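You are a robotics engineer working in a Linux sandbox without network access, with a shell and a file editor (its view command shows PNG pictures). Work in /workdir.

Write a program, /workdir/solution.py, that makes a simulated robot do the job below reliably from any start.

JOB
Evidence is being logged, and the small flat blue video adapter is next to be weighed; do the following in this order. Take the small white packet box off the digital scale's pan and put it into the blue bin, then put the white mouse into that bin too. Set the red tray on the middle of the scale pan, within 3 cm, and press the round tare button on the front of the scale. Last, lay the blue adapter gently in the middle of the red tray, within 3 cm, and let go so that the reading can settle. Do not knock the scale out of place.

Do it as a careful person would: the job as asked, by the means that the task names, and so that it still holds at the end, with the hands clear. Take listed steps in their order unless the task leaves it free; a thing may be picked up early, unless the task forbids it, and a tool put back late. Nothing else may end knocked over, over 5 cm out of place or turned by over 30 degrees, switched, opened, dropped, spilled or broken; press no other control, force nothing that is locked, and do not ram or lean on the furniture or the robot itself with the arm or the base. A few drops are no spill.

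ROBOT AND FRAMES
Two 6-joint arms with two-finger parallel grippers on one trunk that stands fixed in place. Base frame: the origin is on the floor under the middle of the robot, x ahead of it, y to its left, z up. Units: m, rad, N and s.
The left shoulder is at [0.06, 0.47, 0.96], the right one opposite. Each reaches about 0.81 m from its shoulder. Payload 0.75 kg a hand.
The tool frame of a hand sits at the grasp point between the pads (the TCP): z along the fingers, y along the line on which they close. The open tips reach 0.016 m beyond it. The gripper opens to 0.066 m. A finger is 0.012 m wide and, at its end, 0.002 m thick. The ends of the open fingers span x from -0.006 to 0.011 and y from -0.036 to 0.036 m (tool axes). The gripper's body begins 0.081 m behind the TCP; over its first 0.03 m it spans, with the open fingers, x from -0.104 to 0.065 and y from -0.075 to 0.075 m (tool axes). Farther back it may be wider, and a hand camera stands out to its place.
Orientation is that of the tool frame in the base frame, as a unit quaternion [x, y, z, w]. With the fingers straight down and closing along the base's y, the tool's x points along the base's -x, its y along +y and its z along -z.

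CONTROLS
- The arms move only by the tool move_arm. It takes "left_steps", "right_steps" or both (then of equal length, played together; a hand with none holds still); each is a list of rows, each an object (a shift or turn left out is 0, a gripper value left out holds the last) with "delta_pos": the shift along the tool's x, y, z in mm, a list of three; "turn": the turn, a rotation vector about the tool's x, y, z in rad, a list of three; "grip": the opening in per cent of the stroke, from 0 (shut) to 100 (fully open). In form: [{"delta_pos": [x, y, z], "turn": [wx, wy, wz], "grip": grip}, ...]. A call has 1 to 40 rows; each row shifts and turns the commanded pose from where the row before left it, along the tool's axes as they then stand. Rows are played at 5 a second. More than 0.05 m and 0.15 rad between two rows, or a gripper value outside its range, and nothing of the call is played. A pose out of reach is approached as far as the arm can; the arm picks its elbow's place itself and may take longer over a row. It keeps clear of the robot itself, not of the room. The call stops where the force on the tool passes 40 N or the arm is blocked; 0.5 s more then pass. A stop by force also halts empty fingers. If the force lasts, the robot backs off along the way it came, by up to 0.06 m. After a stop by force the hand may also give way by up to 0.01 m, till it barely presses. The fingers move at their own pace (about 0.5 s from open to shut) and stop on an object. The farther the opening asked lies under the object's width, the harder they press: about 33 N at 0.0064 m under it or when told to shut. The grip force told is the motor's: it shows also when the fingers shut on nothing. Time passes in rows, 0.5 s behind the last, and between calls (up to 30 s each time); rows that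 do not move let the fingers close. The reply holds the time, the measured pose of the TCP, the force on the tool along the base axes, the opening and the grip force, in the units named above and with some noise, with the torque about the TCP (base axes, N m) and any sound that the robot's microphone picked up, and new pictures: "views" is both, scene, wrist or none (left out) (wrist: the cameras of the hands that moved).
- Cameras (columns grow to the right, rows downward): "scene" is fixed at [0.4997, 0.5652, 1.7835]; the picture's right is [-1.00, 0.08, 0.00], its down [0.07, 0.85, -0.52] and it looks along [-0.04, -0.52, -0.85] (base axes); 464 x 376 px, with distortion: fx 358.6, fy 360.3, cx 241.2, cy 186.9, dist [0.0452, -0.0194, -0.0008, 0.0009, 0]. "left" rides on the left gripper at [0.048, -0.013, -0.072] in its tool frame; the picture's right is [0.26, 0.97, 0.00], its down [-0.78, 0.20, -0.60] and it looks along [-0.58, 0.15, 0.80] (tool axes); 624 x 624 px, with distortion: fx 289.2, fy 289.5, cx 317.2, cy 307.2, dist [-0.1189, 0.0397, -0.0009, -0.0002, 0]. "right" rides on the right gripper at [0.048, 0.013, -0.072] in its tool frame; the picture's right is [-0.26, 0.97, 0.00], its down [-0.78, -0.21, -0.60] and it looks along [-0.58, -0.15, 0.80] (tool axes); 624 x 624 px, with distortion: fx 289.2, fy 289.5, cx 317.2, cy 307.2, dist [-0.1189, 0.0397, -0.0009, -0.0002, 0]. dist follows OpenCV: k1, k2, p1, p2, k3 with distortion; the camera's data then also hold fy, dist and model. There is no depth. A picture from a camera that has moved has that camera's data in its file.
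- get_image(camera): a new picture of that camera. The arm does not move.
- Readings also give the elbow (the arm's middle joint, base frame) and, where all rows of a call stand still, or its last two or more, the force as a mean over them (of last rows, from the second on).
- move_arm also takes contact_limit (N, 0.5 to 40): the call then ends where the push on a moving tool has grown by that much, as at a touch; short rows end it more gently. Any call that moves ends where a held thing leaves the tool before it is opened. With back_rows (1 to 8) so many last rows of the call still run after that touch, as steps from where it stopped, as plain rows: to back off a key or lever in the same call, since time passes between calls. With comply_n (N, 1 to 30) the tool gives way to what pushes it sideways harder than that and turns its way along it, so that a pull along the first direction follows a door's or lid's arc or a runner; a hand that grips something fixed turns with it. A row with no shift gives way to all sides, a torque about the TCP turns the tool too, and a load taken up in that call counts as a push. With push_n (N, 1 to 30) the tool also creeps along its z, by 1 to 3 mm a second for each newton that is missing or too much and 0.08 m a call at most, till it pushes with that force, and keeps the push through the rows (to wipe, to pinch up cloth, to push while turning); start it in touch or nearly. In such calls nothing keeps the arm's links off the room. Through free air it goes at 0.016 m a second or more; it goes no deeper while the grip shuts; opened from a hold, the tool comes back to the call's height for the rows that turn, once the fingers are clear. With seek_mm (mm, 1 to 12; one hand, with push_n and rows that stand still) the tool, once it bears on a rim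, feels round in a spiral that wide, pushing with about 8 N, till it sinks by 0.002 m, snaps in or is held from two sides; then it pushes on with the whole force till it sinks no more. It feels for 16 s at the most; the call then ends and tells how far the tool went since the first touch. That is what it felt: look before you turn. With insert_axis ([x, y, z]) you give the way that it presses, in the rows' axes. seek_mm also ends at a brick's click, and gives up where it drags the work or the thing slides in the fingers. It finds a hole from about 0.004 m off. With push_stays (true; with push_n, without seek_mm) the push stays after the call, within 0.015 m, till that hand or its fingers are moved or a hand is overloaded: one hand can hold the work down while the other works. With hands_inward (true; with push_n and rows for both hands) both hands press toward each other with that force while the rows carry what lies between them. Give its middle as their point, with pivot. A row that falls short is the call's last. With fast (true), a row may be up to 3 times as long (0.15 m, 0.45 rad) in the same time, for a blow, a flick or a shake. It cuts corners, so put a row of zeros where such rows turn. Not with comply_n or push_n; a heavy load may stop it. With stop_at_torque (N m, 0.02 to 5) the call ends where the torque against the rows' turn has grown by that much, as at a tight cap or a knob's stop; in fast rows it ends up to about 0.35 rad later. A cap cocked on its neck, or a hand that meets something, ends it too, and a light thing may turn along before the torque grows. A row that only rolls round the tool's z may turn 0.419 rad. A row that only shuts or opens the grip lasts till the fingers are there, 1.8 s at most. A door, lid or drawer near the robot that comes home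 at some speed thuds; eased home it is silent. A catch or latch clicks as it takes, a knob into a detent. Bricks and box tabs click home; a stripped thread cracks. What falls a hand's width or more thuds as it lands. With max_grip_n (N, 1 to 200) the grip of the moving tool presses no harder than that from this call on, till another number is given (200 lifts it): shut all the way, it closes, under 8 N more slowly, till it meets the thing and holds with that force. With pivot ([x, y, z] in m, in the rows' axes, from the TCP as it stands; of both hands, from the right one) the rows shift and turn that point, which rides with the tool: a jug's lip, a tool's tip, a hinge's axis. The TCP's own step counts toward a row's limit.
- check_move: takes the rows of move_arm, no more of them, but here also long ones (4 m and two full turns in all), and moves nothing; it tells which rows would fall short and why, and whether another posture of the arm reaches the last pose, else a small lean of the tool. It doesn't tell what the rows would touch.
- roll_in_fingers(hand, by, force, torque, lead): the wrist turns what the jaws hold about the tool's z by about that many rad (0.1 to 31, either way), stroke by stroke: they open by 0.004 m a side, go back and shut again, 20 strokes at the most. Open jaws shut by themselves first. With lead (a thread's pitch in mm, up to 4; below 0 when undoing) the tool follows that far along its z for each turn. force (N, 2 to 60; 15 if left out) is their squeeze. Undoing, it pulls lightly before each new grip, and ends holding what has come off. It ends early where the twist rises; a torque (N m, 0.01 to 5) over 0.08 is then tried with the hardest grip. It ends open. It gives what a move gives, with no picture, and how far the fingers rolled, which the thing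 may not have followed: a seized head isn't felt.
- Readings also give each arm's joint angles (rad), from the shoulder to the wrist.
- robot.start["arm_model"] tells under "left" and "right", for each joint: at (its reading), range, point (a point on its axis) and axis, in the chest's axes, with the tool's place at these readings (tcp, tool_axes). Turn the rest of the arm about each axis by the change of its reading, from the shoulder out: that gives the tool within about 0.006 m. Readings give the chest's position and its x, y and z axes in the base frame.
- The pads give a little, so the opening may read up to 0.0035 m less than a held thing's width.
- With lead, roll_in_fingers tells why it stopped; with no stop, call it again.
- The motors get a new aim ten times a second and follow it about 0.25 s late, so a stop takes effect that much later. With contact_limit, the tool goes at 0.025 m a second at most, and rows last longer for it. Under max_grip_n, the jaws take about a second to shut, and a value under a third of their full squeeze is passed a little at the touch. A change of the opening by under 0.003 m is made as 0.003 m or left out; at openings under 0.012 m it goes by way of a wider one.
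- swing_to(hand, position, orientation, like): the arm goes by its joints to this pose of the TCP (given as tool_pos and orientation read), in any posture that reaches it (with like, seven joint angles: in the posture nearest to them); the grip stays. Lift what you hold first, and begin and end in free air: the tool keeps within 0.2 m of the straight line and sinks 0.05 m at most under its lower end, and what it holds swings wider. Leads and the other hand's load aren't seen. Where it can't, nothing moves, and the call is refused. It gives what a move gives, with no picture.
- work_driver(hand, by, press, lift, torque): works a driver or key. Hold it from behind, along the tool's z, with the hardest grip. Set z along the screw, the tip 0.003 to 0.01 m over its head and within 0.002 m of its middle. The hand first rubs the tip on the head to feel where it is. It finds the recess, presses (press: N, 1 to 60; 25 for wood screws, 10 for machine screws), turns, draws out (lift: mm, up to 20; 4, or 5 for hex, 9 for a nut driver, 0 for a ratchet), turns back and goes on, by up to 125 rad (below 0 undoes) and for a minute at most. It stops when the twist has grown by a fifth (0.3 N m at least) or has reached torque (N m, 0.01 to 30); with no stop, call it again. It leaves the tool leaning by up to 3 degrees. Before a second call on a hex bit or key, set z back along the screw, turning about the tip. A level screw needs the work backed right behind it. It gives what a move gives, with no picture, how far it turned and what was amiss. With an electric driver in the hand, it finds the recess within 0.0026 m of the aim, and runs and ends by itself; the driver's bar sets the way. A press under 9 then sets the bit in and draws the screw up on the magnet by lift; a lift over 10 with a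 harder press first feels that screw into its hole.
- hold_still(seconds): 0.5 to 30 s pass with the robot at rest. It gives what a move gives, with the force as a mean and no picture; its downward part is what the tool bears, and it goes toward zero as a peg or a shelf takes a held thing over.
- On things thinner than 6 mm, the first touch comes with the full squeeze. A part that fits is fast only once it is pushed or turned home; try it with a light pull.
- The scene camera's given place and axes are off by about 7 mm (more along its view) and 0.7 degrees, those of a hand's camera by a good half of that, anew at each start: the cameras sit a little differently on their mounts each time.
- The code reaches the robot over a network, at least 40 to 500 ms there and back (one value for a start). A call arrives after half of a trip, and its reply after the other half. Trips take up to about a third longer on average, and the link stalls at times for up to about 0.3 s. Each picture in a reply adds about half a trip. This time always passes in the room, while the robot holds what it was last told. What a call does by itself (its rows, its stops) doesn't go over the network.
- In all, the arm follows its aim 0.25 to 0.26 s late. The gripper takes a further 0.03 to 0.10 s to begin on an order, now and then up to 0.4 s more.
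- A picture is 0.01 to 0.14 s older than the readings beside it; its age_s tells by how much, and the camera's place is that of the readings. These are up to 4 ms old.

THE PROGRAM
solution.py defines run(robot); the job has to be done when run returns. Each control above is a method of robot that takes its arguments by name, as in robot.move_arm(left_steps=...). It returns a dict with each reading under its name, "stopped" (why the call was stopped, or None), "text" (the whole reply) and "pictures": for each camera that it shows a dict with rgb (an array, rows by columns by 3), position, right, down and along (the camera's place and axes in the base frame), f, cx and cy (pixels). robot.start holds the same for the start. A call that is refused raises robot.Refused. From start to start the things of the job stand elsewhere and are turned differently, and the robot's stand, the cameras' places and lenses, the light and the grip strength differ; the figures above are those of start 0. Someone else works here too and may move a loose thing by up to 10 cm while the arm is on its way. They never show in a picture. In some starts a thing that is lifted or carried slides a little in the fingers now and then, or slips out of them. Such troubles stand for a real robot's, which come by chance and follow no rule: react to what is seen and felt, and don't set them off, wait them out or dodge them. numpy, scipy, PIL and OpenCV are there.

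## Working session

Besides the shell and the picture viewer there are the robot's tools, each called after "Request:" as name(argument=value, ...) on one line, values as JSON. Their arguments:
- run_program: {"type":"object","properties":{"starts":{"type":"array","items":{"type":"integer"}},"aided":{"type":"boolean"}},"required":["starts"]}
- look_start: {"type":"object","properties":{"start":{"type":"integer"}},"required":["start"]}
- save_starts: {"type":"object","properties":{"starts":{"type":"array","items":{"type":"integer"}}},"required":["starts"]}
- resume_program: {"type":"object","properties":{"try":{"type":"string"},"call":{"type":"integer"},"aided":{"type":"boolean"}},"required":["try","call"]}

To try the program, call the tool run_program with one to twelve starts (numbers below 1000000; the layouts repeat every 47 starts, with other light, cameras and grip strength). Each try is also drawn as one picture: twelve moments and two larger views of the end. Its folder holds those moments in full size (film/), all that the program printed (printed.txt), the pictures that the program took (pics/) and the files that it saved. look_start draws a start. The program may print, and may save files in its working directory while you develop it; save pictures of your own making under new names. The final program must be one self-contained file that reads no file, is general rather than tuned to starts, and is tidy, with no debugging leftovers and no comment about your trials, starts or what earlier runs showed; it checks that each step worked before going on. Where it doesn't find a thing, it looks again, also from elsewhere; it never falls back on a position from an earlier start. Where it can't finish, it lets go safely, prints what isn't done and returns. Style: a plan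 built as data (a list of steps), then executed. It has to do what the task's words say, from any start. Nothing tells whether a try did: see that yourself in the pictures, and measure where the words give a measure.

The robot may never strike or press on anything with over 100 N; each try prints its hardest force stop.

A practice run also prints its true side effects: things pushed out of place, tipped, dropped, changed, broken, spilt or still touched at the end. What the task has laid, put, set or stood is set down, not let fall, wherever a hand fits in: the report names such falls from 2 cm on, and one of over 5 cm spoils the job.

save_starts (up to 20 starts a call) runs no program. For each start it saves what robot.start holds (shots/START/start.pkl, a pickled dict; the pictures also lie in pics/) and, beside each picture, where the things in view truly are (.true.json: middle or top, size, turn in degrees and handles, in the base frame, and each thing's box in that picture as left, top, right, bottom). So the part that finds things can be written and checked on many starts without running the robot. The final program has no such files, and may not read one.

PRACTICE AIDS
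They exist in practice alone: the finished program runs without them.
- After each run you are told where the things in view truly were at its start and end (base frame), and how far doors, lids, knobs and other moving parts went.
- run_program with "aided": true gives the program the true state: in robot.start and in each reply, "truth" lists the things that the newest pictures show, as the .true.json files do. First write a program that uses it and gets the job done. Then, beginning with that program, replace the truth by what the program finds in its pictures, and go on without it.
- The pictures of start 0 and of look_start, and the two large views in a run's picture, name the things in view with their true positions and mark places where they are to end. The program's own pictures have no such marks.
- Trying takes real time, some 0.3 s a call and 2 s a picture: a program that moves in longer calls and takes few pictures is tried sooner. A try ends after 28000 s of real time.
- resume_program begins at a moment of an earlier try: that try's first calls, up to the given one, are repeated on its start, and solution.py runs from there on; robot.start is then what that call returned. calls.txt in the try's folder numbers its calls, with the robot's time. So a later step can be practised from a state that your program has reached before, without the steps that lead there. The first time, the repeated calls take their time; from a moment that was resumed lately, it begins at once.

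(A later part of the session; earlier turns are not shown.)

```bash
cd /workdir && sed -n 420,860p solution.py
```

```text
            maps = self.picture.edge_map(colour, shrink)
            index = np.clip((pixels[:, chosen] + 0.5) / shrink + 1, 0, np.array(maps.shape[:0:-1]) - 1).astype(int)
            strength[:, chosen] = maps[direction[chosen], index[..., 1], index[..., 0]]
        weights = np.where(self.outline[::every], 1.0, 0.4)
        return strength @ weights / weights.sum()

    def search(self, radius):
        """Note the picture's edges within so many pixels across each expected one."""
        steps = np.arange(-radius - 1.5, radius + 1.6, 0.5)
        self.offsets = steps[2:-2]
        lines = self.pixels[:, None] + steps[:, None] * self.normals[:, None]
        profile = self.picture.sample(None, lines)
        change = length(profile[:, 2:] - profile[:, :-2]) / 0.02
        if self.shape.colour:
            profile = self.picture.sample(self.shape.colour, lines)
            change = np.where(self.coloured[:, None], (profile[:, :-2] - profile[:, 2:]) / 0.06, 0.7 * change)
        inner = np.maximum(change[:, 1:-1], 0)
        self.strength = ((inner >= change[:, 2:]) & (inner > change[:, :-2])) * inner ** 2 / (inner ** 2 + 1)

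    def spill(self):
        """Which outline points have the body's own colour beyond them, as they would not if it were there."""
        if self.shape.colour not in ("red", "blue"):
            return np.zeros(len(self.pixels), bool)
        return self.coloured & (self.picture.sample(self.shape.colour, (self.pixels + 4 * self.normals)[None])[0] > 0.55)

    def pull(self, pose, width):
        """For each point of the body at this pose: its way to the edges near it, and their strength."""
        apart = self.offsets - self.advance(apply(pose, self.local))[:, None]
        weights = self.strength * np.exp(-0.5 * (apart / width) ** 2)
        total = weights.sum(1)
        return (weights * apart).sum(1) / (total + 1e-9), total


# ---------------------------------------------------------------- where everything is

def spreads(shifts, turns):
    return np.r_[np.broadcast_to(shifts, 3), np.broadcast_to(turns, 3) * DEGREE]


# The unknowns, six numbers each, and how far off they may be at first. Each arm has offsets in its
# joints, a camera that sits off its place, and a sway that changes as its posture does.
SWAY = spreads(0.003, 0.5)
UNKNOWNS = {
    "scene": spreads(0.007, 0.7),
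    **{(side, "joints"): np.array([1.3, 1.3, 1.3, 2.5, 2.5, 2.5]) * DEGREE for side in SHOULDERS},
    **{(side, "mount"): spreads((0.004, 0.003, 0.0055), 0.4) for side in SHOULDERS},
    **{(side, "sway"): SWAY for side in SHOULDERS},
    **{name: spreads(0.01, 1) for name in SHAPES},
}
SLOTS = {key: slice(6 * index, 6 * index + 6) for index, key in enumerate(UNKNOWNS)}


class Estimate:
    """The poses of the things, hands and cameras, with their errors as one Gaussian."""

    def __init__(self):
        self.spread = np.diag(np.concatenate(list(UNKNOWNS.values())) ** 2)
        self.errors = np.zeros(len(self.spread))
        self.anchors, self.holders = {}, {}
        self.joints, self.openings, self.mounts = {}, {}, {}

    def drift(self, key, kept, noise):
        """Keep so much of an unknown's value, and add noise to it."""
        slot, factors = SLOTS[key], np.ones(len(self.errors))
        factors[slot] = kept
        self.errors = self.errors * factors
        self.spread = self.spread * np.outer(factors, factors)
        self.spread[slot, slot] += np.diag(noise ** 2)

    def read_arm(self, side, tool):
        joints = joints_of(side, tool)
        kept = np.exp(-length(joints - self.joints.get(side, joints)) / 1.5)
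        self.drift((side, "sway"), kept, SWAY * np.sqrt(1 - kept ** 2))
        self.joints[side] = joints

    def put(self, name, pose, spread, holder=None):
        """Start afresh with a thing at this pose; the spread of a held thing is in the tool's axes."""
        self.anchors[name] = inv(self.tool(holder)) @ pose if holder else pose
        self.holders[name] = holder
        self.drift(name, 0.0, spread)

    def lose(self, name):
        self.anchors.pop(name, None)
        self.holders.pop(name, None)

    def held_by(self, side):
        return next((name for name, holder in self.holders.items() if holder == side), None)

    def error(self, key, errors=None):
        return (self.errors if errors is None else errors)[..., SLOTS[key]]

    def tool(self, side, errors=None):
        joints = self.joints[side] + self.error((side, "joints"), errors)
        return nudge(tool_of(side, joints), self.error((side, "sway"), errors))

    def joints_for(self, side, tool):
        """What the joints read when the tool truly has this pose."""
        return joints_of(side, nudge(tool, -self.error((side, "sway")))) - self.error((side, "joints"))

    def pose(self, name, errors=None):
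        pose = nudge(self.anchors[name], self.error(name, errors))
        return self.tool(self.holders[name], errors) @ pose if self.holders[name] else pose

    def hold(self, name):
        """A held thing's pose in the tool frame."""
        return nudge(self.anchors[name], self.error(name))

    def camera(self, picture, errors=None):
        side = picture.camera
        if side == "scene":
            return nudge(picture.pose, self.error("scene", errors))
        return self.tool(side, errors) @ nudge(self.mounts[side], self.error((side, "mount"), errors))

    def surfaces(self, name):
        """The surfaces besides the desk on which the thing could be, as (owner, pose, half size)."""
        return [(owner, self.pose(owner) @ frame(height * UP), half) for owner, (height, half) in SURFACES.items()
                if owner in self.anchors and not self.holders[owner]
                and list(SHAPES).index(owner) < list(SHAPES).index(name)]

    def ground(self, name, points):
        """The height at which the thing would rest over each point."""
        heights = np.full(len(points), DESK_TOP)
        for _, pose, half in self.surfaces(name):
            over = (np.abs(apply(inv(pose), points)[:, :2]) < half).all(1)
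            heights[over] = np.maximum(heights[over], pose[2, 3])
        return heights


FINGERS = ["first finger", "second finger"]
SURE, CLEAR, SUPPORTED, REFUTED = 0.92, 0.78, 0.62, 0.35  # shares of a thing's outline that a picture bears out
STAGES = ((7, 6, 5, 4, 3), (3, 2.5, 2, 1.5), (1.5, 1.2, 1, 1))  # how far edges pull, in pixels


class View:
    """One picture set against an estimate, which it improves."""

    def __init__(self, picture, estimate):
        self.picture, self.estimate = picture, copy.deepcopy(estimate)
        self.support, self.seen_share, self.vague = {}, {}, {}
        balls = np.vstack([arm_balls(side, estimate.tool(side), estimate.openings[side])
                           for side in SHOULDERS if side != picture.camera])
        self.balls = np.c_[apply(inv(estimate.camera(picture)), balls[:, :3]), balls[:, 3]]

    def bodies(self, errors=None):
        """Each known thing, and the fingers before the camera, as (shape, pose in the camera's frame)."""
        estimate, side = self.estimate, self.picture.camera
        to_camera = inv(estimate.camera(self.picture, errors))
        bodies = {name: (SHAPES[name], to_camera @ estimate.pose(name, errors)) for name in estimate.anchors}
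        if side != "scene":
            tool = to_camera @ estimate.tool(side, errors)
            bodies.update({name: (FINGER, tool @ place)
                           for name, place in zip(FINGERS, finger_places(estimate.openings[side]))})
        return bodies

    def edges(self, names, errors=None):
        bodies = self.bodies(errors)
        edges = {name: Edges(self.picture, *bodies[name], [bodies[key] for key in bodies if key != name], self.balls)
                 for name in names}
        self.seen_share.update({name: edges[name].seen_share for name in names})
        return {name: edges[name] for name in names if edges[name].outline.sum() >= 8}

    def guesses(self, names):
        """Starting points for a fit: many random values of the errors, of which the likeliest are varied further."""
        edges, root = self.edges(names), np.linalg.cholesky(self.estimate.spread)
        if not edges:
            return []
        seeds = self.estimate.errors[None]
        for tries, step, kept in ((4000, 1.7, 60), (40, 0.6, 20), (60, 0.3, 3)):
            draws = RANDOM.normal(size=(len(seeds), tries, len(root))) * RANDOM.uniform(0.1, step, (len(seeds), tries, 1))
            errors = (seeds[:, None] + draws @ root.T).reshape(-1, len(root))
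            bodies = self.bodies(errors)
            scores = sum(len(edges[name].local) ** 0.5 * edges[name].rough_match(bodies[name][1], 3) for name in edges)
            order = np.argsort(-scores)
            if len(seeds) > 1:
                order = order[np.sort(np.unique(order // tries, return_index=True)[1])]
            seeds = errors[order[:kept]]
        return list(seeds)

    def fit(self, names, errors=None, stages=STAGES):
        """Draw the estimate onto the picture's edges, from coarse to fine, and note each body's support."""
        estimate = self.estimate
        errors = estimate.errors if errors is None else errors
        information = prior = inv(estimate.spread)
        edges = {}
        for stage in stages:
            edges = self.edges(names, errors)
            varied = self.bodies(errors + np.vstack([0 * errors, 1e-6 * np.eye(len(errors))]))
            slopes, scales = {}, {}
            for name in edges:
                twists = gap(varied[name][1][0], varied[name][1][1:]).T / 1e-6
                self.vague[name] = np.trace(twists[:3] @ estimate.spread @ twists[:3].T) > 0.013 ** 2
                slopes[name] = edges[name].by_twist @ twists
                doubt = np.sqrt(((slopes[name] @ estimate.spread) * slopes[name]).sum(1).mean())
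                size = length(edges[name].pixels.std(0))
                scales[name] = np.clip(min(doubt, size / 4) / 7, 0.25, 1.5)
                edges[name].search(int(3 * max(1.0, stage[0] * scales[name])) + 1)
            for width in stage:
                bodies, information, pull = self.bodies(errors), prior, prior @ (estimate.errors - errors)
                for name in edges:
                    own_width = max(1.0, width * scales[name])
                    way, total = edges[name].pull(bodies[name][1], own_width)
                    weights = total / (total + 0.15) / (3 * own_width) ** 2
                    information = information + slopes[name].T @ (slopes[name] * weights[:, None])
                    pull = pull + slopes[name].T @ (weights * way)
                errors = errors + 1.4 * np.linalg.solve(information, pull)
        bodies = self.bodies(errors)
        for name, found in edges.items():
            total = found.pull(bodies[name][1], 1.5)[1]
            self.support[name] = np.where(found.spill(), -1, np.minimum(total / 0.4, 1))[found.outline].mean()
        self.merit = sum(self.support[name] * found.outline.sum() for name, found in edges.items())
        self.strain = (errors - estimate.errors) @ prior @ (errors - estimate.errors)
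        estimate.errors, estimate.spread = errors, inv(information)
        self.found_edges = edges
        return self

    def trusts(self, name):
        """Whether a match can be relied on. Edges without colour are easily mistaken, most so if the place is vague."""
        if name in FINGERS or SHAPES[name].colour:
            return self.support[name] >= SUPPORTED
        if self.vague[name]:
            return self.support[name] >= SURE and self.seen_share[name] > 0.25
        return self.support[name] >= CLEAR


def register(picture, estimate, names):
    """The best fit of these bodies to the picture, out of several beginnings."""
    guesses = View(picture, estimate).guesses(names)
    starts = [(errors, STAGES) for errors in [None, *guesses[:1]]] + [(errors, STAGES[1:]) for errors in guesses]
    fits = [View(picture, estimate).fit(names, *start) for start in starts]
    return max(fits, key=lambda fit: fit.merit - fit.strain / 4)


# ---------------------------------------------------------------- finding things

WORK_AREA = (np.array([0.2, -0.75]), np.array([0.85, 0.75]))
ANYWHERE = spreads((0.05, 0.05, 0.0005), (0.4, 0.4, 20))
RESTING = spreads((0.012, 0.012, 0.0005), (0.4, 0.4, 10))
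IN_HAND = spreads((0.004, 0.001, 0.004), (2, 5, 2))


def likely_spots(view, name, rest, around, radius):
    """Spots on the desk or a surface over which the thing's middle may be, with the picture's cell of each."""
    picture, estimate, shape = view.picture, view.estimate, SHAPES[name]
    camera = estimate.camera(picture)
    distance = length(camera[:3, 3] - (around if radius < 1 else (0.5, camera[1, 3] / 2, DESK_TOP)))
    size = length(shape.high[:2] - shape.low[:2]) / 2 * picture.focal[0] / distance
    shrink = int(np.clip(size / 14, 1, 4))
    grid = block(*(np.arange(-0.1 * side, 1.1 * side, 2 * shrink) for side in picture.size), [1])
    rays = np.c_[(grid[:, :2] - picture.centre) / picture.focal, grid[:, 2]] @ camera[:3, :3].T
    half_height = np.ptp(shape.corners @ rest[2]) / 2
    spots, cells = [], []
    for level, height in enumerate([DESK_TOP] + [pose[2, 3] for _, pose, _ in estimate.surfaces(name)]):
        span = (height + half_height - camera[2, 3]) / np.minimum(rays[:, 2], -1e-6)
        points = camera[:3, 3] + rays * span[:, None] - half_height * UP
        keep = (span > 0) & ((points[:, :2] > WORK_AREA[0]) & (points[:, :2] < WORK_AREA[1])).all(1)
        keep &= (length((points - around)[:, :2]) < radius) & (np.abs(estimate.ground(name, points) - height) < 1e-6)
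        if shape.colour and keep.any():
            extent = np.sort(shape.high[:2] - shape.low[:2])
            probes = np.vstack([ring(0.28 * extent[0], 6), ring(0.8 * extent[1], 8)]) + half_height * UP
            pixels = picture.project(apply(inv(camera), points[keep][None] + probes[:, None]))
            values = np.hstack([picture.sample(shape.colour, chunk)
                                for chunk in np.array_split(pixels, 1 + keep.sum() // 30000, axis=1)])
            keep[keep] = np.sort(values[:6], axis=0)[-3] - np.sort(values[6:], axis=0)[2] > 0.35
        spots.append(points[keep])
        cells.append(np.floor(grid[keep, :2] / 70) @ (1, 100) + 10000 * level)
    return np.vstack(spots), np.concatenate(cells), size, shrink


def rough_poses(view, name, around, radius, rests):
    """The few poses of the thing that match the picture best, out of a grid of spots and turns."""
    shape, to_camera = SHAPES[name], inv(view.estimate.camera(view.picture))
    others = [body for key, body in view.bodies().items() if key != name]
    ranked = []
    for rest in rests:
        spots, cells, size, shrink = likely_spots(view, name, rest, around, radius)
        span = TURNS.get(name, np.pi)
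        rotations = about(2, np.linspace(-span, span, 4 * int(span * max(size / shrink, 9) / 7 + 1), endpoint=False))
        for cell, rotation in itertools.product(np.unique(cells), rotations @ rest):
            poses = resting(name, rotation, spots[cells == cell])
            edges = Edges(view.picture, shape, to_camera @ resting(name, rotation, spots[cells == cell].mean(0)))
            if edges.seen_share > 0.3:
                scores = edges.rough_match(to_camera @ poses, shrink)
                ranked.append((scores.max() * edges.seen_share ** 0.3, poses[scores.argmax()]))
    rescored = []
    for score, pose in sorted(ranked, key=lambda entry: -entry[0])[:40]:
        edges = Edges(view.picture, shape, to_camera @ pose, others, view.balls)
        if edges.seen_share > 0.3:
            rescored.append((edges.rough_match(to_camera @ pose[None], shrink)[0] * edges.seen_share ** 0.3, pose))
    chosen = []
    for _, pose in sorted(rescored, key=lambda entry: -entry[0]):
        if not any(near(pose, other, 0.015, 25 * DEGREE) for other in chosen):
            chosen.append(pose)
    return chosen[:6]


def looks_white(view, name):
    """Whether the thing is without hue and lighter than the desk, which a grey one is not."""
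    edges = view.found_edges[name]
    pixels = edges.pixels[edges.outline]
    inner, outer = (np.log(view.picture.sample(None, (pixels.mean(0) + (pixels - pixels.mean(0)) * factor)[None])[0] ** 2
                           + 0.01) for factor in (0.55, 1.5))
    (red, green, blue), around = np.percentile(inner, 70, axis=0), np.median(outer[:, 1])
    light = green > 2 * np.log(np.percentile(view.picture.channels[None][..., 1], 75)) - 0.6
    if view.estimate.pose(name)[2, 3] > DESK_TOP + 0.003:
        return light and red - blue > -0.8
    return light and -0.2 < red - blue < 0.3 and 0.1 < green - around < 1.0


def search(view, name, around, radius, rests):
    """The thing's pose where the picture shows it clearly, and how well it is borne out."""
    best, best_score = None, 0.0
    for pose in rough_poses(view, name, around, radius, rests):
        trial = View(view.picture, view.estimate)
        trial.estimate.put(name, pose, RESTING)
        trial.fit([name])
        support, share = trial.support.get(name, 0.0), trial.seen_share[name]
        if support < CLEAR or share < 0.35 or (SHAPES[name].colour == "white" and not looks_white(trial, name)):
            continue
        score = support * share ** 0.2
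        if score > best_score:
            best, best_score = trial.estimate.pose(name), score
    return best, best_score


def seen_hold(picture, estimate, name):
    """The held thing's pose in the tool frame as the picture shows it, however it has slid between the pads."""
    view, shape, side = register(picture, estimate, [name]), SHAPES[name], picture.camera
    best, support = view.estimate.hold(name), view.support.get(name, 1)
    if support > (SURE if name == "box" else SUPPORTED):  # a box that slides keeps its long edges where they were
        return best
    tool = inv(estimate.camera(picture)) @ estimate.tool(side)
    others = [body for key, body in view.bodies().items() if key != name]
    steps, ranked = block(range(-3, 4), [0], range(-3, 4)), []
    for angle, slide in itertools.product(np.arange(-60, 61, 5) * DEGREE, 0.014 * steps):
        slid = frame(slide, about(1, angle)) @ best
        if shape.distance(slid, [TIP * UP / 2])[0] < 0.012:
            edges, holds = Edges(picture, shape, tool @ slid, others), shift(slid, 0.002 * steps)
            if edges.seen_share > view.seen_share[name] / 2:
                scores = edges.rough_match(tool @ holds, 3) - 0.15 * abs(angle)
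                ranked.append((scores.max(), angle, holds[scores.argmax()]))
    best, to_beat = estimate.hold(name), max(support + 0.05, 0.85)
    for _, angle, hold in sorted(ranked, key=lambda entry: -entry[0])[:12]:
        trial = View(picture, estimate)
        trial.estimate.put(name, estimate.tool(side) @ hold, IN_HAND, side)
        score = trial.fit([name], stages=STAGES[1:]).support.get(name, 0) - 0.1 * abs(angle)
        if score > to_beat:
            best, to_beat = trial.estimate.hold(name), score
    return best


# ---------------------------------------------------------------- choosing grasps and places

@dataclass(frozen=True)
class Handling:
    """How a thing may be held and set down."""
    pinches: tuple  # each: the point between the pads, the axis they close on, the play along the thing
    width: float
    approach: float  # the opening for taking it
    release: float  # the opening for letting go
    tip_depths: tuple  # how far under the thing's top the fingertips may go
    force: float
    lean: float  # the tilt at setting down that begins to matter


TRAY_PINCHES = (*(((0, side * 0.038, 0.015), 1, 0.055) for side in (-1, 1)),
                *(((side * 0.078, 0, 0.015), 0, 0.012) for side in (-1, 1)))
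HANDLINGS = {  # the first is preferred
    "box": [Handling((((0, 0, 0.055), 1, 0.02),), 0.05, 0.066, 0.062, (0.03, 0.05), 14, 5 * DEGREE)],
    "mouse": [Handling((((0, -0.003, 0.01), 0, 0.003),), 0.061, 0.066, 0.066, (0.035, 0.0355), 25, 10 * DEGREE)],
    "tray": [Handling(TRAY_PINCHES, 0.004, 0.032, 0.028, (0.0155, 0.016), 25, 3 * DEGREE)],
    "adapter": [Handling((((0, 0, 0.008), 0, 0.004),), 0.04, 0.066, 0.052, (0.013, 0.0135), 15, 4 * DEGREE),
                Handling((((0, -0.006, 0.008), 1, 0.002),), 0.052, 0.066, 0.062, (0.013, 0.0135), 15, 4 * DEGREE)],
}
STRAIGHT, HOVER, LOWERING = 0.04, 0.065, 0.11  # distances from a grasp or a place


def excess(values, limit, scale):
    return (np.maximum(values - limit, 0) / scale) ** 2


@functools.cache
def thing_balls(name):
    """Points spread evenly over the thing's edges, as balls of no size."""
    points = np.vstack([SHAPES[name].corners, SHAPES[name].points])
    chosen, apart = [], length(points - SHAPES[name].middle)
    for _ in range(44):
        chosen.append(points[apart.argmax()])
        apart = np.minimum(apart, length(points - chosen[-1]))
    return np.c_[chosen, np.zeros(len(chosen))]


@functools.cache
def bin_rim():
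    (a, b), high, low = BIN_HALF - BIN_WALL / 2, BIN_HEIGHT, BIN_FRONT
    corners = [(-a, -b, high), (-a, b, high), (a, b, high), (a, -b, high), (a, -b, low), (-a, -b, low)]
    return np.vstack([np.linspace(start, end, 9) for start, end in itertools.pairwise(corners)])


def crowding(places, balls, obstacles, margin, floor=0.0):
    """The cost of balls that ride on the places and come near the obstacles; the floor itself may be touched."""
    points = apply(places, balls[:, :3])
    points[..., 2] = np.maximum(points[..., 2], np.asarray(floor)[..., None] + balls[:, 3] + margin)
    room = points[..., 2] - DESK_TOP
    for name, pose in obstacles.items():
        room = np.minimum(room, SHAPES[name].distance(pose, points, margin + balls[:, 3].max()))
    room = (room - balls[:, 3]).min(-1)
    return excess(-room, -margin, margin / 2) + excess(-room, -0.004, 0.0006)


def awkwardness(side, tool):
    """The cost of a posture near the end of the arm's reach or of a joint's range."""
    joints, reach = joints_of(side, tool), overreach(side, tool)
    return (excess(reach, -0.025, 0.015) + excess(reach, 0, 0.001) + excess(-reach, 0.33, 0.02)
            + excess(np.abs(joints[..., 3]), 1.2, 0.3) + excess(np.abs(joints[..., 4] - 1.25), 0.8, 0.05)
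            + excess(np.abs(joints[..., 5]), 2.75, 0.04) + (joints[..., 5] / 4) ** 2)


def backed_off(side, tool, way, distance):
    """The pose drawn back along the way: straight at first, then so that the arm stretches no further."""
    stretch = overreach(side, shift(tool, way * min(distance, STRAIGHT)))
    return within_reach(side, shift(tool, way * distance), np.clip(stretch, EASY, UTMOST))


@dataclass
class Transfer:
    """One hand taking a thing to a surface. Its free choices are numbers from -1 to 1."""
    side: str
    name: str
    owner: str
    centred: bool
    style: int = 0
    hold: np.ndarray = None  # the thing's pose in the tool frame, once it is held
    CHOICES = 14

    @property
    def handling(self):
        return HANDLINGS[self.name][self.style]

    def take(self, choices, poses):
        """The grasp, the way back from it and its cost."""
        pinch, flip, tilt, slide, depth, back, bank = choices.T[:7]
```

```bash
cd /workdir && sed -n 860,1290p solution.py
```

```text
        pinch, flip, tilt, slide, depth, back, bank = choices.T[:7]
        handling, pose = self.handling, poses[self.name]
        index = np.minimum((pinch + 1) / 2 * len(handling.pinches), len(handling.pinches) - 1).astype(int)
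        point, axis, play = (np.array(column)[index] for column in zip(*handling.pinches))
        closing = (pose[..., :3, :3] @ np.eye(3)[axis][..., None])[..., 0]
        heading = np.arctan2(closing[:, 1], closing[:, 0]) + np.where(flip > 0, 0.5, -0.5) * np.pi
        tilt, bank = (20 + 50 * tilt) * DEGREE, 1.5 * handling.lean * bank
        rotation = turn(bank[:, None] * about(2, heading)[..., 0]) @ pointing(heading, tilt)
        heights = apply(pose, SHAPES[self.name].corners)[..., 2]
        spot = apply(pose, point[:, None])[:, 0] + (slide * play)[:, None] * about(2, heading)[..., 0]
        spot -= 0.008 * rotation[..., 2]
        spot[:, 2] = (heights.max(-1) - np.interp(depth, (-1, 1), handling.tip_depths)
                      + 0.005 * np.abs(np.sin(tilt)) + TIP * np.cos(tilt)
                      + np.abs(np.sin(bank)) * handling.approach / 2)
        tool = frame(spot, rotation)
        way = unit(UP * (1 - back[:, None]) - rotation[..., 2] * (1 + back[:, None]))
        cost = (tilt / 0.7) ** 2 + slide ** 2 + 0.2 * (1 - depth) + 0.2 * (1 - back) + 2.0 * (index > 1)
        cost += (3 * bank / handling.lean) ** 2 + excess(np.abs(closing[:, 2]), 0.3, 0.01)
        cost += self.passage(tool, way, (0, 0.03, HOVER), handling.approach, poses, heights.min(-1))
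        return tool, way, cost

    def passage(self, tool, way, distances, opening, poses, floor, hold=None):
        """The cost of the hand, and of what it holds, on the last stretch to a pose."""
        balls = hand_balls(opening)
        fingers, body = balls[:-len(BODY_BALLS)], balls[-len(BODY_BALLS):]
        others = {name: pose for name, pose in poses.items() if name != self.name}
        stretch = np.maximum(*(overreach(self.side, shift(tool, way * distance)) for distance in (0, STRAIGHT)))
        cost = awkwardness(self.side, tool) + excess(stretch, -0.008, 0.004) + excess(stretch, 0.002, 0.002)
        worst = 0
        for distance in distances:
            place = backed_off(self.side, tool, way, distance)
            here = crowding(place, body, poses, 0.016) + crowding(place, fingers, others, 0.009, floor)
            if self.name in SURFACES:  # one finger reaches into it
                here += crowding(place, fingers, {self.name: poses[self.name]}, 0.011, floor + SURFACES[self.name][0])
            if hold is not None:
                here += crowding(place @ hold, thing_balls(self.name), others, 0.012, floor)
            if hold is not None and self.owner == "bin":  # a thin wall could pass between the balls
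                room = SHAPES[self.name].distance(place @ hold, apply(poses["bin"], bin_rim()), 0.004).min(-1)
                here += excess(-room, -0.004, 0.0006)
            worst = np.maximum(worst, here)
        return cost + worst

    def put(self, choices, poses, hold):
        """The thing's pose at letting go, the way back from there and the cost; poses gets its pose at rest."""
        x, y, yaw, pitch, roll, drop, back = choices.T[7:]
        handling, shape = self.handling, SHAPES[self.name]
        height, half = SURFACES[self.owner]
        surface = poses[self.owner] @ frame(height * UP)
        offset = np.c_[x, y] * (0.016 if self.centred else half)
        spot = apply(surface, np.c_[offset, 0 * x][:, None])[:, 0]
        level = about(2, yaw * 1.1 * np.pi) @ rest_of(poses[self.name])
        lean, drop = 3 * handling.lean * np.c_[pitch, roll, 0 * x], 0.014 * np.maximum(drop, 0)
        pose = resting(self.name, turn(lean) @ level, spot + drop[:, None] * UP)
        poses[self.name] = resting(self.name, level, spot)
        tool = pose @ inv(hold)
        way = unit(UP * (1 - back[:, None]) - tool[:, :3, 2] * (1 + back[:, None]))
        spare = (half - np.abs(apply(inv(surface) @ pose, shape.corners)[..., :2]).max(1)).min(1)
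        tips = apply(tool, hand_balls(handling.release)[:, :3])[..., 2].min(1) - 0.0025 - spot[:, 2]
        cost = (length(lean) / handling.lean) ** 2 + (drop / 0.005) ** 2 + excess(-tips, 0, 0.001) + 0.1 * (1 + back)
        cost += excess(-spare, -0.012, 0.005) + excess(-spare, -0.005, 0.0006) + self.centred * (length(offset) / 0.006) ** 2
        cost += self.passage(tool, way, (0, 0.035, 0.065, 0.088, LOWERING), handling.release, poses, spot[:, 2], hold)
        return pose, way, cost


def rest_of(pose):
    """The rotation that rests a thing on the side that is lowest now."""
    upward = pose.reshape(-1, 4, 4)[0, 2, :3]
    axis = np.eye(3)[np.abs(upward).argmax()] * np.sign(upward[np.abs(upward).argmax()])
    return about(0, np.pi) if axis[2] < 0 else turn(np.cross(axis, UP) * np.pi / 2)


def levelled(pose):
    """The rotation that a thing comes to when it is let go on a surface."""
    rest = rest_of(pose)
    yaw = pose[:3, :3] @ rest.T
    return about(2, np.arctan2(yaw[1, 0] - yaw[0, 1], yaw[0, 0] + yaw[1, 1])) @ rest


@dataclass
class Course:
    """Transfers with the choices made for them, and for the first one the grasp and the pose at letting go."""
    transfers: list
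    choices: np.ndarray
    cost: float
    grasp: np.ndarray
    grasp_way: np.ndarray
    target: np.ndarray
    target_way: np.ndarray


def play_through(transfers, choices, poses):
    """The cost of each row of choices for transfers done one after the other, and the poses of the first."""
    poses, total, first = dict(poses), 0, None
    for transfer, own in zip(transfers, np.split(choices, len(transfers), axis=1)):
        grasp, grasp_way, cost, hold = np.zeros((len(own), 4, 4)), np.zeros((len(own), 3)), 0, transfer.hold
        if hold is None:
            grasp, grasp_way, cost = transfer.take(own, poses)
            hold = inv(grasp) @ poses[transfer.name]
        if transfer.name != transfers[0].name:
            cost = np.minimum(cost, 10 + np.log1p(cost))  # a later thing can be handed over on the pan
        target, target_way, put_cost = transfer.put(own, poses, hold)
        total = total + cost + put_cost
        first = first or (grasp, grasp_way, target, target_way)
    return total, first


def climb(transfers, poses, start=None):
    """Good choices for the transfers: random ones are varied and mixed, and ever fewer of the best are kept."""
    size, rounds = Transfer.CHOICES, 14 * len(transfers) + 8
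    choices = RANDOM.uniform(-1, 1, (2000, size * len(transfers)))
    choices *= np.tile([1, 1, 1, 1, 1, 1, 0.3, 0.6, 0.6, 1, 0.4, 0.4, 0.5, 1], len(transfers))
    if start is not None:
        choices[0] = start
    costs = play_through(transfers, choices, poses)[0]
    for count, step in zip(np.geomspace(80, 3, rounds).astype(int), np.geomspace(0.5, 0.04, rounds)):
        order = np.argsort(costs)[:count]
        choices, costs = choices[order], costs[order]
        shape = (count, 400 // count, choices.shape[1])
        change = RANDOM.normal(size=shape) * step * RANDOM.lognormal(0, 0.8, shape[:2] + (1,))
        tries = np.clip(choices[:, None] + change * (RANDOM.random(shape) < 3.5 / shape[2]), -1, 1)
        mixed = RANDOM.random(shape[:2] + (len(transfers),)) < 0.1 * (len(transfers) > 1)
        tries = np.where(mixed.repeat(size, -1), choices[RANDOM.integers(count, size=shape[:2])], tries)
        tried = play_through(transfers, tries.reshape(-1, shape[2]), poses)[0].reshape(shape[:2])
        better = tried.min(1) < costs
        choices[better], costs[better] = tries[np.arange(count), tried.argmin(1)][better], tried.min(1)[better]
    best = choices[costs.argmin()]
    return Course(transfers, best, costs.min(), *(part[0] for part in play_through(transfers, best[None], poses)[1]))


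def best_course(transfers, poses, start=None):
    """The course of least cost; the search is repeated where the room is tight but not hopelessly so."""
    courses = [climb(transfers, poses, start)]
    while len(courses) < 3 and 6 * len(transfers) < min(course.cost for course in courses) < 300:
        courses.append(climb(transfers, poses))
    return min(courses, key=lambda course: course.cost)


# ---------------------------------------------------------------- moving the arms

class Setback(Exception):
    """Something did not go as planned; the step looks afresh and tries again."""


FAST, CAREFUL, SLOW = 0.03, 0.012, 0.004  # m a row
STRETCHED = 0.65  # the elbow's bend
BEARING = 14.5  # N upwards, which friction in the joints alone does not reach


def joint_lag(joints, drag):
    """How far the joints trail their command: they sag, and friction drags against their last movement."""
    reach = UPPER_ARM * np.sin(joints[1]) + FOREARM * np.sin(joints[1] + joints[2])
    friction = np.array([2.4, 6.6 + 28 * reach, 8, 2.5, 4, 2.6])
    return (drag * friction - (0, 57 * reach - 5, 4.5, 0, 0, 0)) / 1000


def line(start, end, pace, spin=0):
    """Poses from start to end that turn about the vertical and lean by the least; spin adds whole turns."""
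    x, y, z, w = Rotation.from_matrix(end[:3, :3] @ start[:3, :3].T).as_quat(canonical=True)
    yaw = 2 * np.arctan2(z, w) + 2 * np.pi * spin
    lean = rotvec(end[:3, :3] @ (about(2, yaw) @ start[:3, :3]).T)
    way = end[:3, 3] - start[:3, 3]
    count = int(max(length(way), (abs(yaw) + length(lean)) * 0.25) / pace) + 1
    share = np.linspace(0, 1, count + 1)[1:]
    leans = turn(share[:, None] * (about(2, yaw * (share - 1)) @ lean))
    return frame(start[:3, 3] + share[:, None] * way, leans @ about(2, yaw * share) @ start[:3, :3])


def swing(side, start, end, pace):
    """Poses from start to end between which each joint turns evenly."""
    first, last = joints_of(side, np.array([start, end]))
    count = int(length((last - first) * (0.6, 0.6, 0.4, 0.25, 0.25, 0.25)) / pace) + 1
    return tool_of(side, np.linspace(first, last, count + 1)[1:])


def route(side, start, end, balls, obstacles, pace):
    """The lowest path of up, across and down that keeps the balls on the tool clear of the obstacles."""
    paths, ends = [], np.array([start, end])
    stretches = np.maximum(overreach(side, ends), EASY)
    for height, inward in itertools.product(np.arange(0.88, 1.22, 0.025), (0, 0.08)):
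        raised = within_reach(side, shift(ends, np.maximum(height - ends[:, 2, 3:], 0) * UP), stretches)
        top, beyond = shift(raised, (-inward, 0, 0))
        up = within_reach(side, line(start, top, pace), stretches[0])
        down = within_reach(side, line(beyond, end, pace), stretches[1])
        level = [(0, within_reach(side, line(top, beyond, pace, spin), stretches.max())) for spin in (0, -1, 1)]
        for handicap, across in level + [(1, swing(side, top, beyond, pace))]:
            path = np.concatenate([up, across, down])
            joints = joints_of(side, path)
            if np.abs(np.diff(joints, axis=0)).max() < 1:
                cost = crowding(path, balls, obstacles, 0.03) + excess(overreach(side, path), EASY, 0.01)
                cost += excess(np.abs(joints[:, 4] - 1.27), 0.85, 0.01) + excess(np.abs(joints[:, 5]), 2.95, 0.02)
                paths.append((cost.max() + 0.05 * cost.sum() + 0.03 * len(path) + handicap, path))
    if not paths:
        raise Setback("no way for the arm")
    return min(paths, key=lambda entry: entry[0])[1]


class Arm:
    """Drives one arm so that its hand truly goes where it is asked to, in spite of its soft joints."""

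    def __init__(self, side, cell):
        self.side, self.cell = side, cell
        self.bias, self.drag = np.zeros(6), np.zeros(6)
        self.command = self.lead(joints_of(side, self.reading(cell.robot.start)), self.drag)

    def reading(self, reply):
        rotation = Rotation.from_quat(reply[f"{self.side}_orientation"]).as_matrix()
        return frame(reply[f"{self.side}_tool_pos"], rotation)

    @property
    def joints(self):
        return self.cell.estimate.joints[self.side]

    @property
    def tool(self):
        return self.cell.estimate.tool(self.side)

    @property
    def opening(self):
        return self.cell.estimate.openings[self.side]

    @property
    def load(self):
        return self.cell.estimate.held_by(self.side)

    @property
    def hold(self):
        return self.cell.estimate.hold(self.load)

    @property
    def handling(self):
        return self.cell.courses[self.load].transfers[0].handling

    @property
    def stretch(self):
        """From 0 for a bent arm to 1 for a straight one, which is less exact."""
        return np.clip((1.1 - self.joints[2]) / 0.5, 0, 1)

    def balls(self, opening):
        """Balls that fill the hand and its load, in the tool frame."""
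        if not self.load:
            return hand_balls(opening)
        balls = thing_balls(self.load)
        return np.vstack([hand_balls(self.opening), np.c_[apply(self.hold, balls[:, :3]), balls[:, 3]]])

    def lead(self, joints, drag):
        """The command that brings the joints to these angles."""
        return tool_of(self.side, np.clip(joints + self.bias + joint_lag(joints, drag), *JOINT_RANGE))

    def play(self, commands, opening=None, **options):
        """Send the commands as rows; the fingers move on the way, or after it if it is a single step."""
        poses = [self.command]
        for command in commands:
            poses += list(line(poses[-1], command, 0.036))
        poses.append(poses[-1])
        rows = [{"delta_pos": (1000 * step[:3, 3]).tolist(), "turn": rotvec(step[:3, :3]).tolist()}
                for step in inv(poses[:-1]) @ poses[1:]]
        rows[-1] = {}
        if opening is not None:
            rows[-1 if len(commands) == 1 else 0]["grip"] = 100 * opening / FULL_OPENING
        for first in range(0, len(rows), 40):
            reply = self.cell.robot.move_arm(**{f"{self.side}_steps": rows[first:first + 40]}, **options)
            self.cell.read(reply)
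            self.command = poses[min(first + 40, len(rows))]
            if reply["stopped"] or "out of reach" in reply["text"]:
                self.bias, self.drag = np.zeros(6), np.zeros(6)
                self.command = self.reading(reply) if reply["stopped"] else self.lead(self.joints, self.drag)
                return {**reply, "stopped": reply["stopped"] or "out of reach"}
        return reply

    def commands(self, path):
        """The commands for a path.

        Where the lift and the elbow of a stretched arm move against each other, their friction reads as a large
        force. So there they take turns, first the one that raises the hand.
        """
        commands, last = [], self.joints
        for joints in self.cell.estimate.joints_for(self.side, path):
            self.drag = drag = np.clip(self.drag + (joints - last) / 0.003, -1, 1)
            if min(last[2], joints[2]) > STRETCHED or drag[1] * drag[2] > -0.3:
                commands.append(self.lead(joints, drag))
            else:
                lowering, raising = np.eye(6)[[1, 2] if drag[1] > 0 else [2, 1]]
                for start, end in itertools.pairwise(np.linspace(last, joints, 2 + int(abs(joints[2] - last[2]) / 0.07))):
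                    raised = end - (lowering - np.eye(6)[4]) * (lowering @ (end - start))
                    commands += 2 * [self.lead(raised, drag * (1 - 1.3 * lowering))]
                    commands += 2 * [self.lead(end, drag * (1 - 1.3 * raising))]
                self.drag = drag * (1 - 1.3 * raising)
            last = joints
        return commands, last

    def follow(self, path, opening=None, touching=False):
        """Go through the poses. A stop of the stretched arm may come of its friction, so it tries on from there."""
        stalls = 0
        while stalls < 4:
            commands, joints = self.commands(path)
            reply = self.play(commands, opening)
            if self.load and ("left the tool" in str(reply["stopped"])
                              or self.opening < max(self.handling.width - 0.012, 0.0004)):
                self.cell.dropped(self.load)
            if not reply["stopped"]:
                if not touching:
                    self.bias += np.clip(joints - self.joints, -0.012, 0.012)
                return reply
            if self.joints[2] > STRETCHED + 0.15:
                break
            passed = length(gap(path, self.tool) * spreads(1, 10)).argmin()
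            path, stalls = path[passed:], stalls + (0.3 if passed else 1)
        self.cell.bumped(self)

    def go(self, goal, pace=CAREFUL, tolerance=0.002):
        """Go straight to a pose."""
        self.arrive(within_reach(self.side, line(self.tool, goal, pace), UTMOST), tolerance)

    def arrive(self, path, tolerance, opening=None):
        """Follow the path and correct what is left of the way; where something blocks it, go back a little."""
        way_back, before = np.concatenate([path[-2::-1], self.tool[None]])[:4], None
        for part in (path, path[-1:], path[-1:], path[-1:]):
            reply = self.follow(part, opening if before is None else None)
            allowed, way = tolerance + 0.003 * self.stretch, gap(self.tool, path[-1])[:3]
            left = length(np.minimum(way, (1, 1, 0)))  # hanging low is not being blocked
            borne = way[2] < -0.005 and reply[f"{self.side}_ft_force"][2] > BEARING
            stuck = before is not None and left > allowed and near(self.tool, before, left / 4, 1)
            if borne or stuck:
                self.bias[:] = 0
            if borne or (stuck and left > 0.006 + 0.004 * self.stretch):
                self.follow(way_back)
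                self.cell.bumped(self)
            if stuck or near(self.tool, path[-1], allowed, 10 * allowed):
                return
            before = self.tool

    def travel(self, goal, opening=None, tolerance=0.006):
        """Go to a pose over or around whatever is in the way; an empty hand opens as asked."""
        pace, opening = (0.7 * FAST, None) if self.load else (FAST, opening)
        balls = self.balls(max(self.opening, opening or 0))
        self.arrive(route(self.side, self.tool, goal, balls, self.cell.standing(), pace), tolerance, opening)

    def grip(self, opening, **options):
        """Cease to push, and move the fingers."""
        self.drag *= 0.3
        self.play([self.lead(self.joints, self.drag)], opening, **options)

    def withdraw(self, way, distance):
        """Draw the hand back the way it came."""
        distances = [*np.arange(1, 5) * 0.007, *np.linspace(0.035, distance, 1 + round((distance - 0.035) / CAREFUL))]
        self.follow(np.array([backed_off(self.side, self.tool, way, distance) for distance in distances]))


# ---------------------------------------------------------------- looking

FAR_CORNERS = (0.42, 0.46)  # a hand that only looks keeps out of them, as tall things may stand there
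PARKED = {"left": frame((0.3, 0.48, 1.12), pointing(-15 * DEGREE, 20 * DEGREE)),
          "right": frame((0.31, -0.38, 1.12), pointing(25 * DEGREE, 20 * DEGREE))}


class Cell:
    """The robot at its desk: its arms, and what its cameras have told so far."""

    def __init__(self, robot):
        self.robot, self.estimate = robot, Estimate()
        self.arms = {side: Arm(side, self) for side in SHOULDERS}
        self.sought = {}  # the things that need a close look, with the spot where each was last
        self.uncalibrated = set(SHOULDERS)  # the cameras whose places their own fingers have yet to tell
        self.courses, self.surveyed, self.tared = {}, False, False
        self.read(robot.start)
        for side, arm in self.arms.items():
            camera = Picture(side, robot.start["pictures"][side]).pose
            self.estimate.mounts[side] = inv(arm.reading(robot.start)) @ camera
        self.study(Picture("scene", robot.start["pictures"]["scene"]), ["scale", "box"])

    def read(self, reply):
        for side, arm in self.arms.items():
            self.estimate.read_arm(side, arm.reading(reply))
            self.estimate.openings[side] = reply[f"{side}_gripper_width"]

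    def standing(self):
        """The poses of the known things that no hand holds."""
        return {name: self.estimate.pose(name) for name, holder in self.estimate.holders.items() if not holder}

    def unknown(self, *names):
        return [name for name in names if name not in self.estimate.anchors]

    def contents(self, owner):
        if owner not in ("bin", "tray"):
            return []
        shape, to_owner = SHAPES[owner], inv(self.estimate.pose(owner))
        return [name for name, pose in self.standing().items() if name != owner
                and (np.abs(middle(name, to_owner @ pose) - shape.middle) < (shape.high - shape.low) / 2).all()]

    def doubt(self, *names):
        for name in names:
            self.sought[name] = middle(name, self.estimate.pose(name))
            self.doubt(*self.contents(name))

    def take(self, name, side, course):
        """Note that a hand holds the thing; what lies in it has to be found anew, and an empty tray tared anew."""
        contents = self.contents(name)
        self.tared &= name != "tray" or bool(contents)
        for other in contents:
            self.estimate.lose(other)
        self.courses[name] = course
        self.estimate.put(name, self.estimate.pose(name), IN_HAND, side)

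    def dropped(self, name):
        self.doubt(name)
        self.estimate.lose(name)
        raise Setback(f"the {name} slipped out of the fingers")

    def bumped(self, arm):
        points = apply(arm.tool, arm.balls(arm.opening)[:, :3])
        self.doubt(*(name for name, pose in self.standing().items()
                     if name != "scale" and SHAPES[name].distance(pose, points).min() < 0.06))
        raise Setback(f"the {arm.side} arm was stopped")

    def look(self, camera, wanted=()):
        """Bring the estimate up to date by a new picture, and tell which things it bears out or refutes."""
        picture = Picture(camera, self.robot.get_image(camera=camera)["pictures"][camera])
        if camera != "scene":
            self.estimate.read_arm(camera, picture.pose @ inv(self.estimate.mounts[camera]))
        return self.study(picture, wanted)

    def confirm(self, name, *cameras, unseen=False):
        """Make sure that the thing is where it is taken to be; the first camera that can tell decides."""
        verdicts = [self.look(camera, [name]) for camera in cameras]
        if not next((verdict[name] for verdict in verdicts if name in verdict), unseen):
            self.doubt(name)
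            raise Setback(f"the {name} is not where it was")

    def study(self, picture, wanted):
        """Fit the known things to the picture, and search it for the wanted ones."""
        if picture.camera in self.uncalibrated:
```

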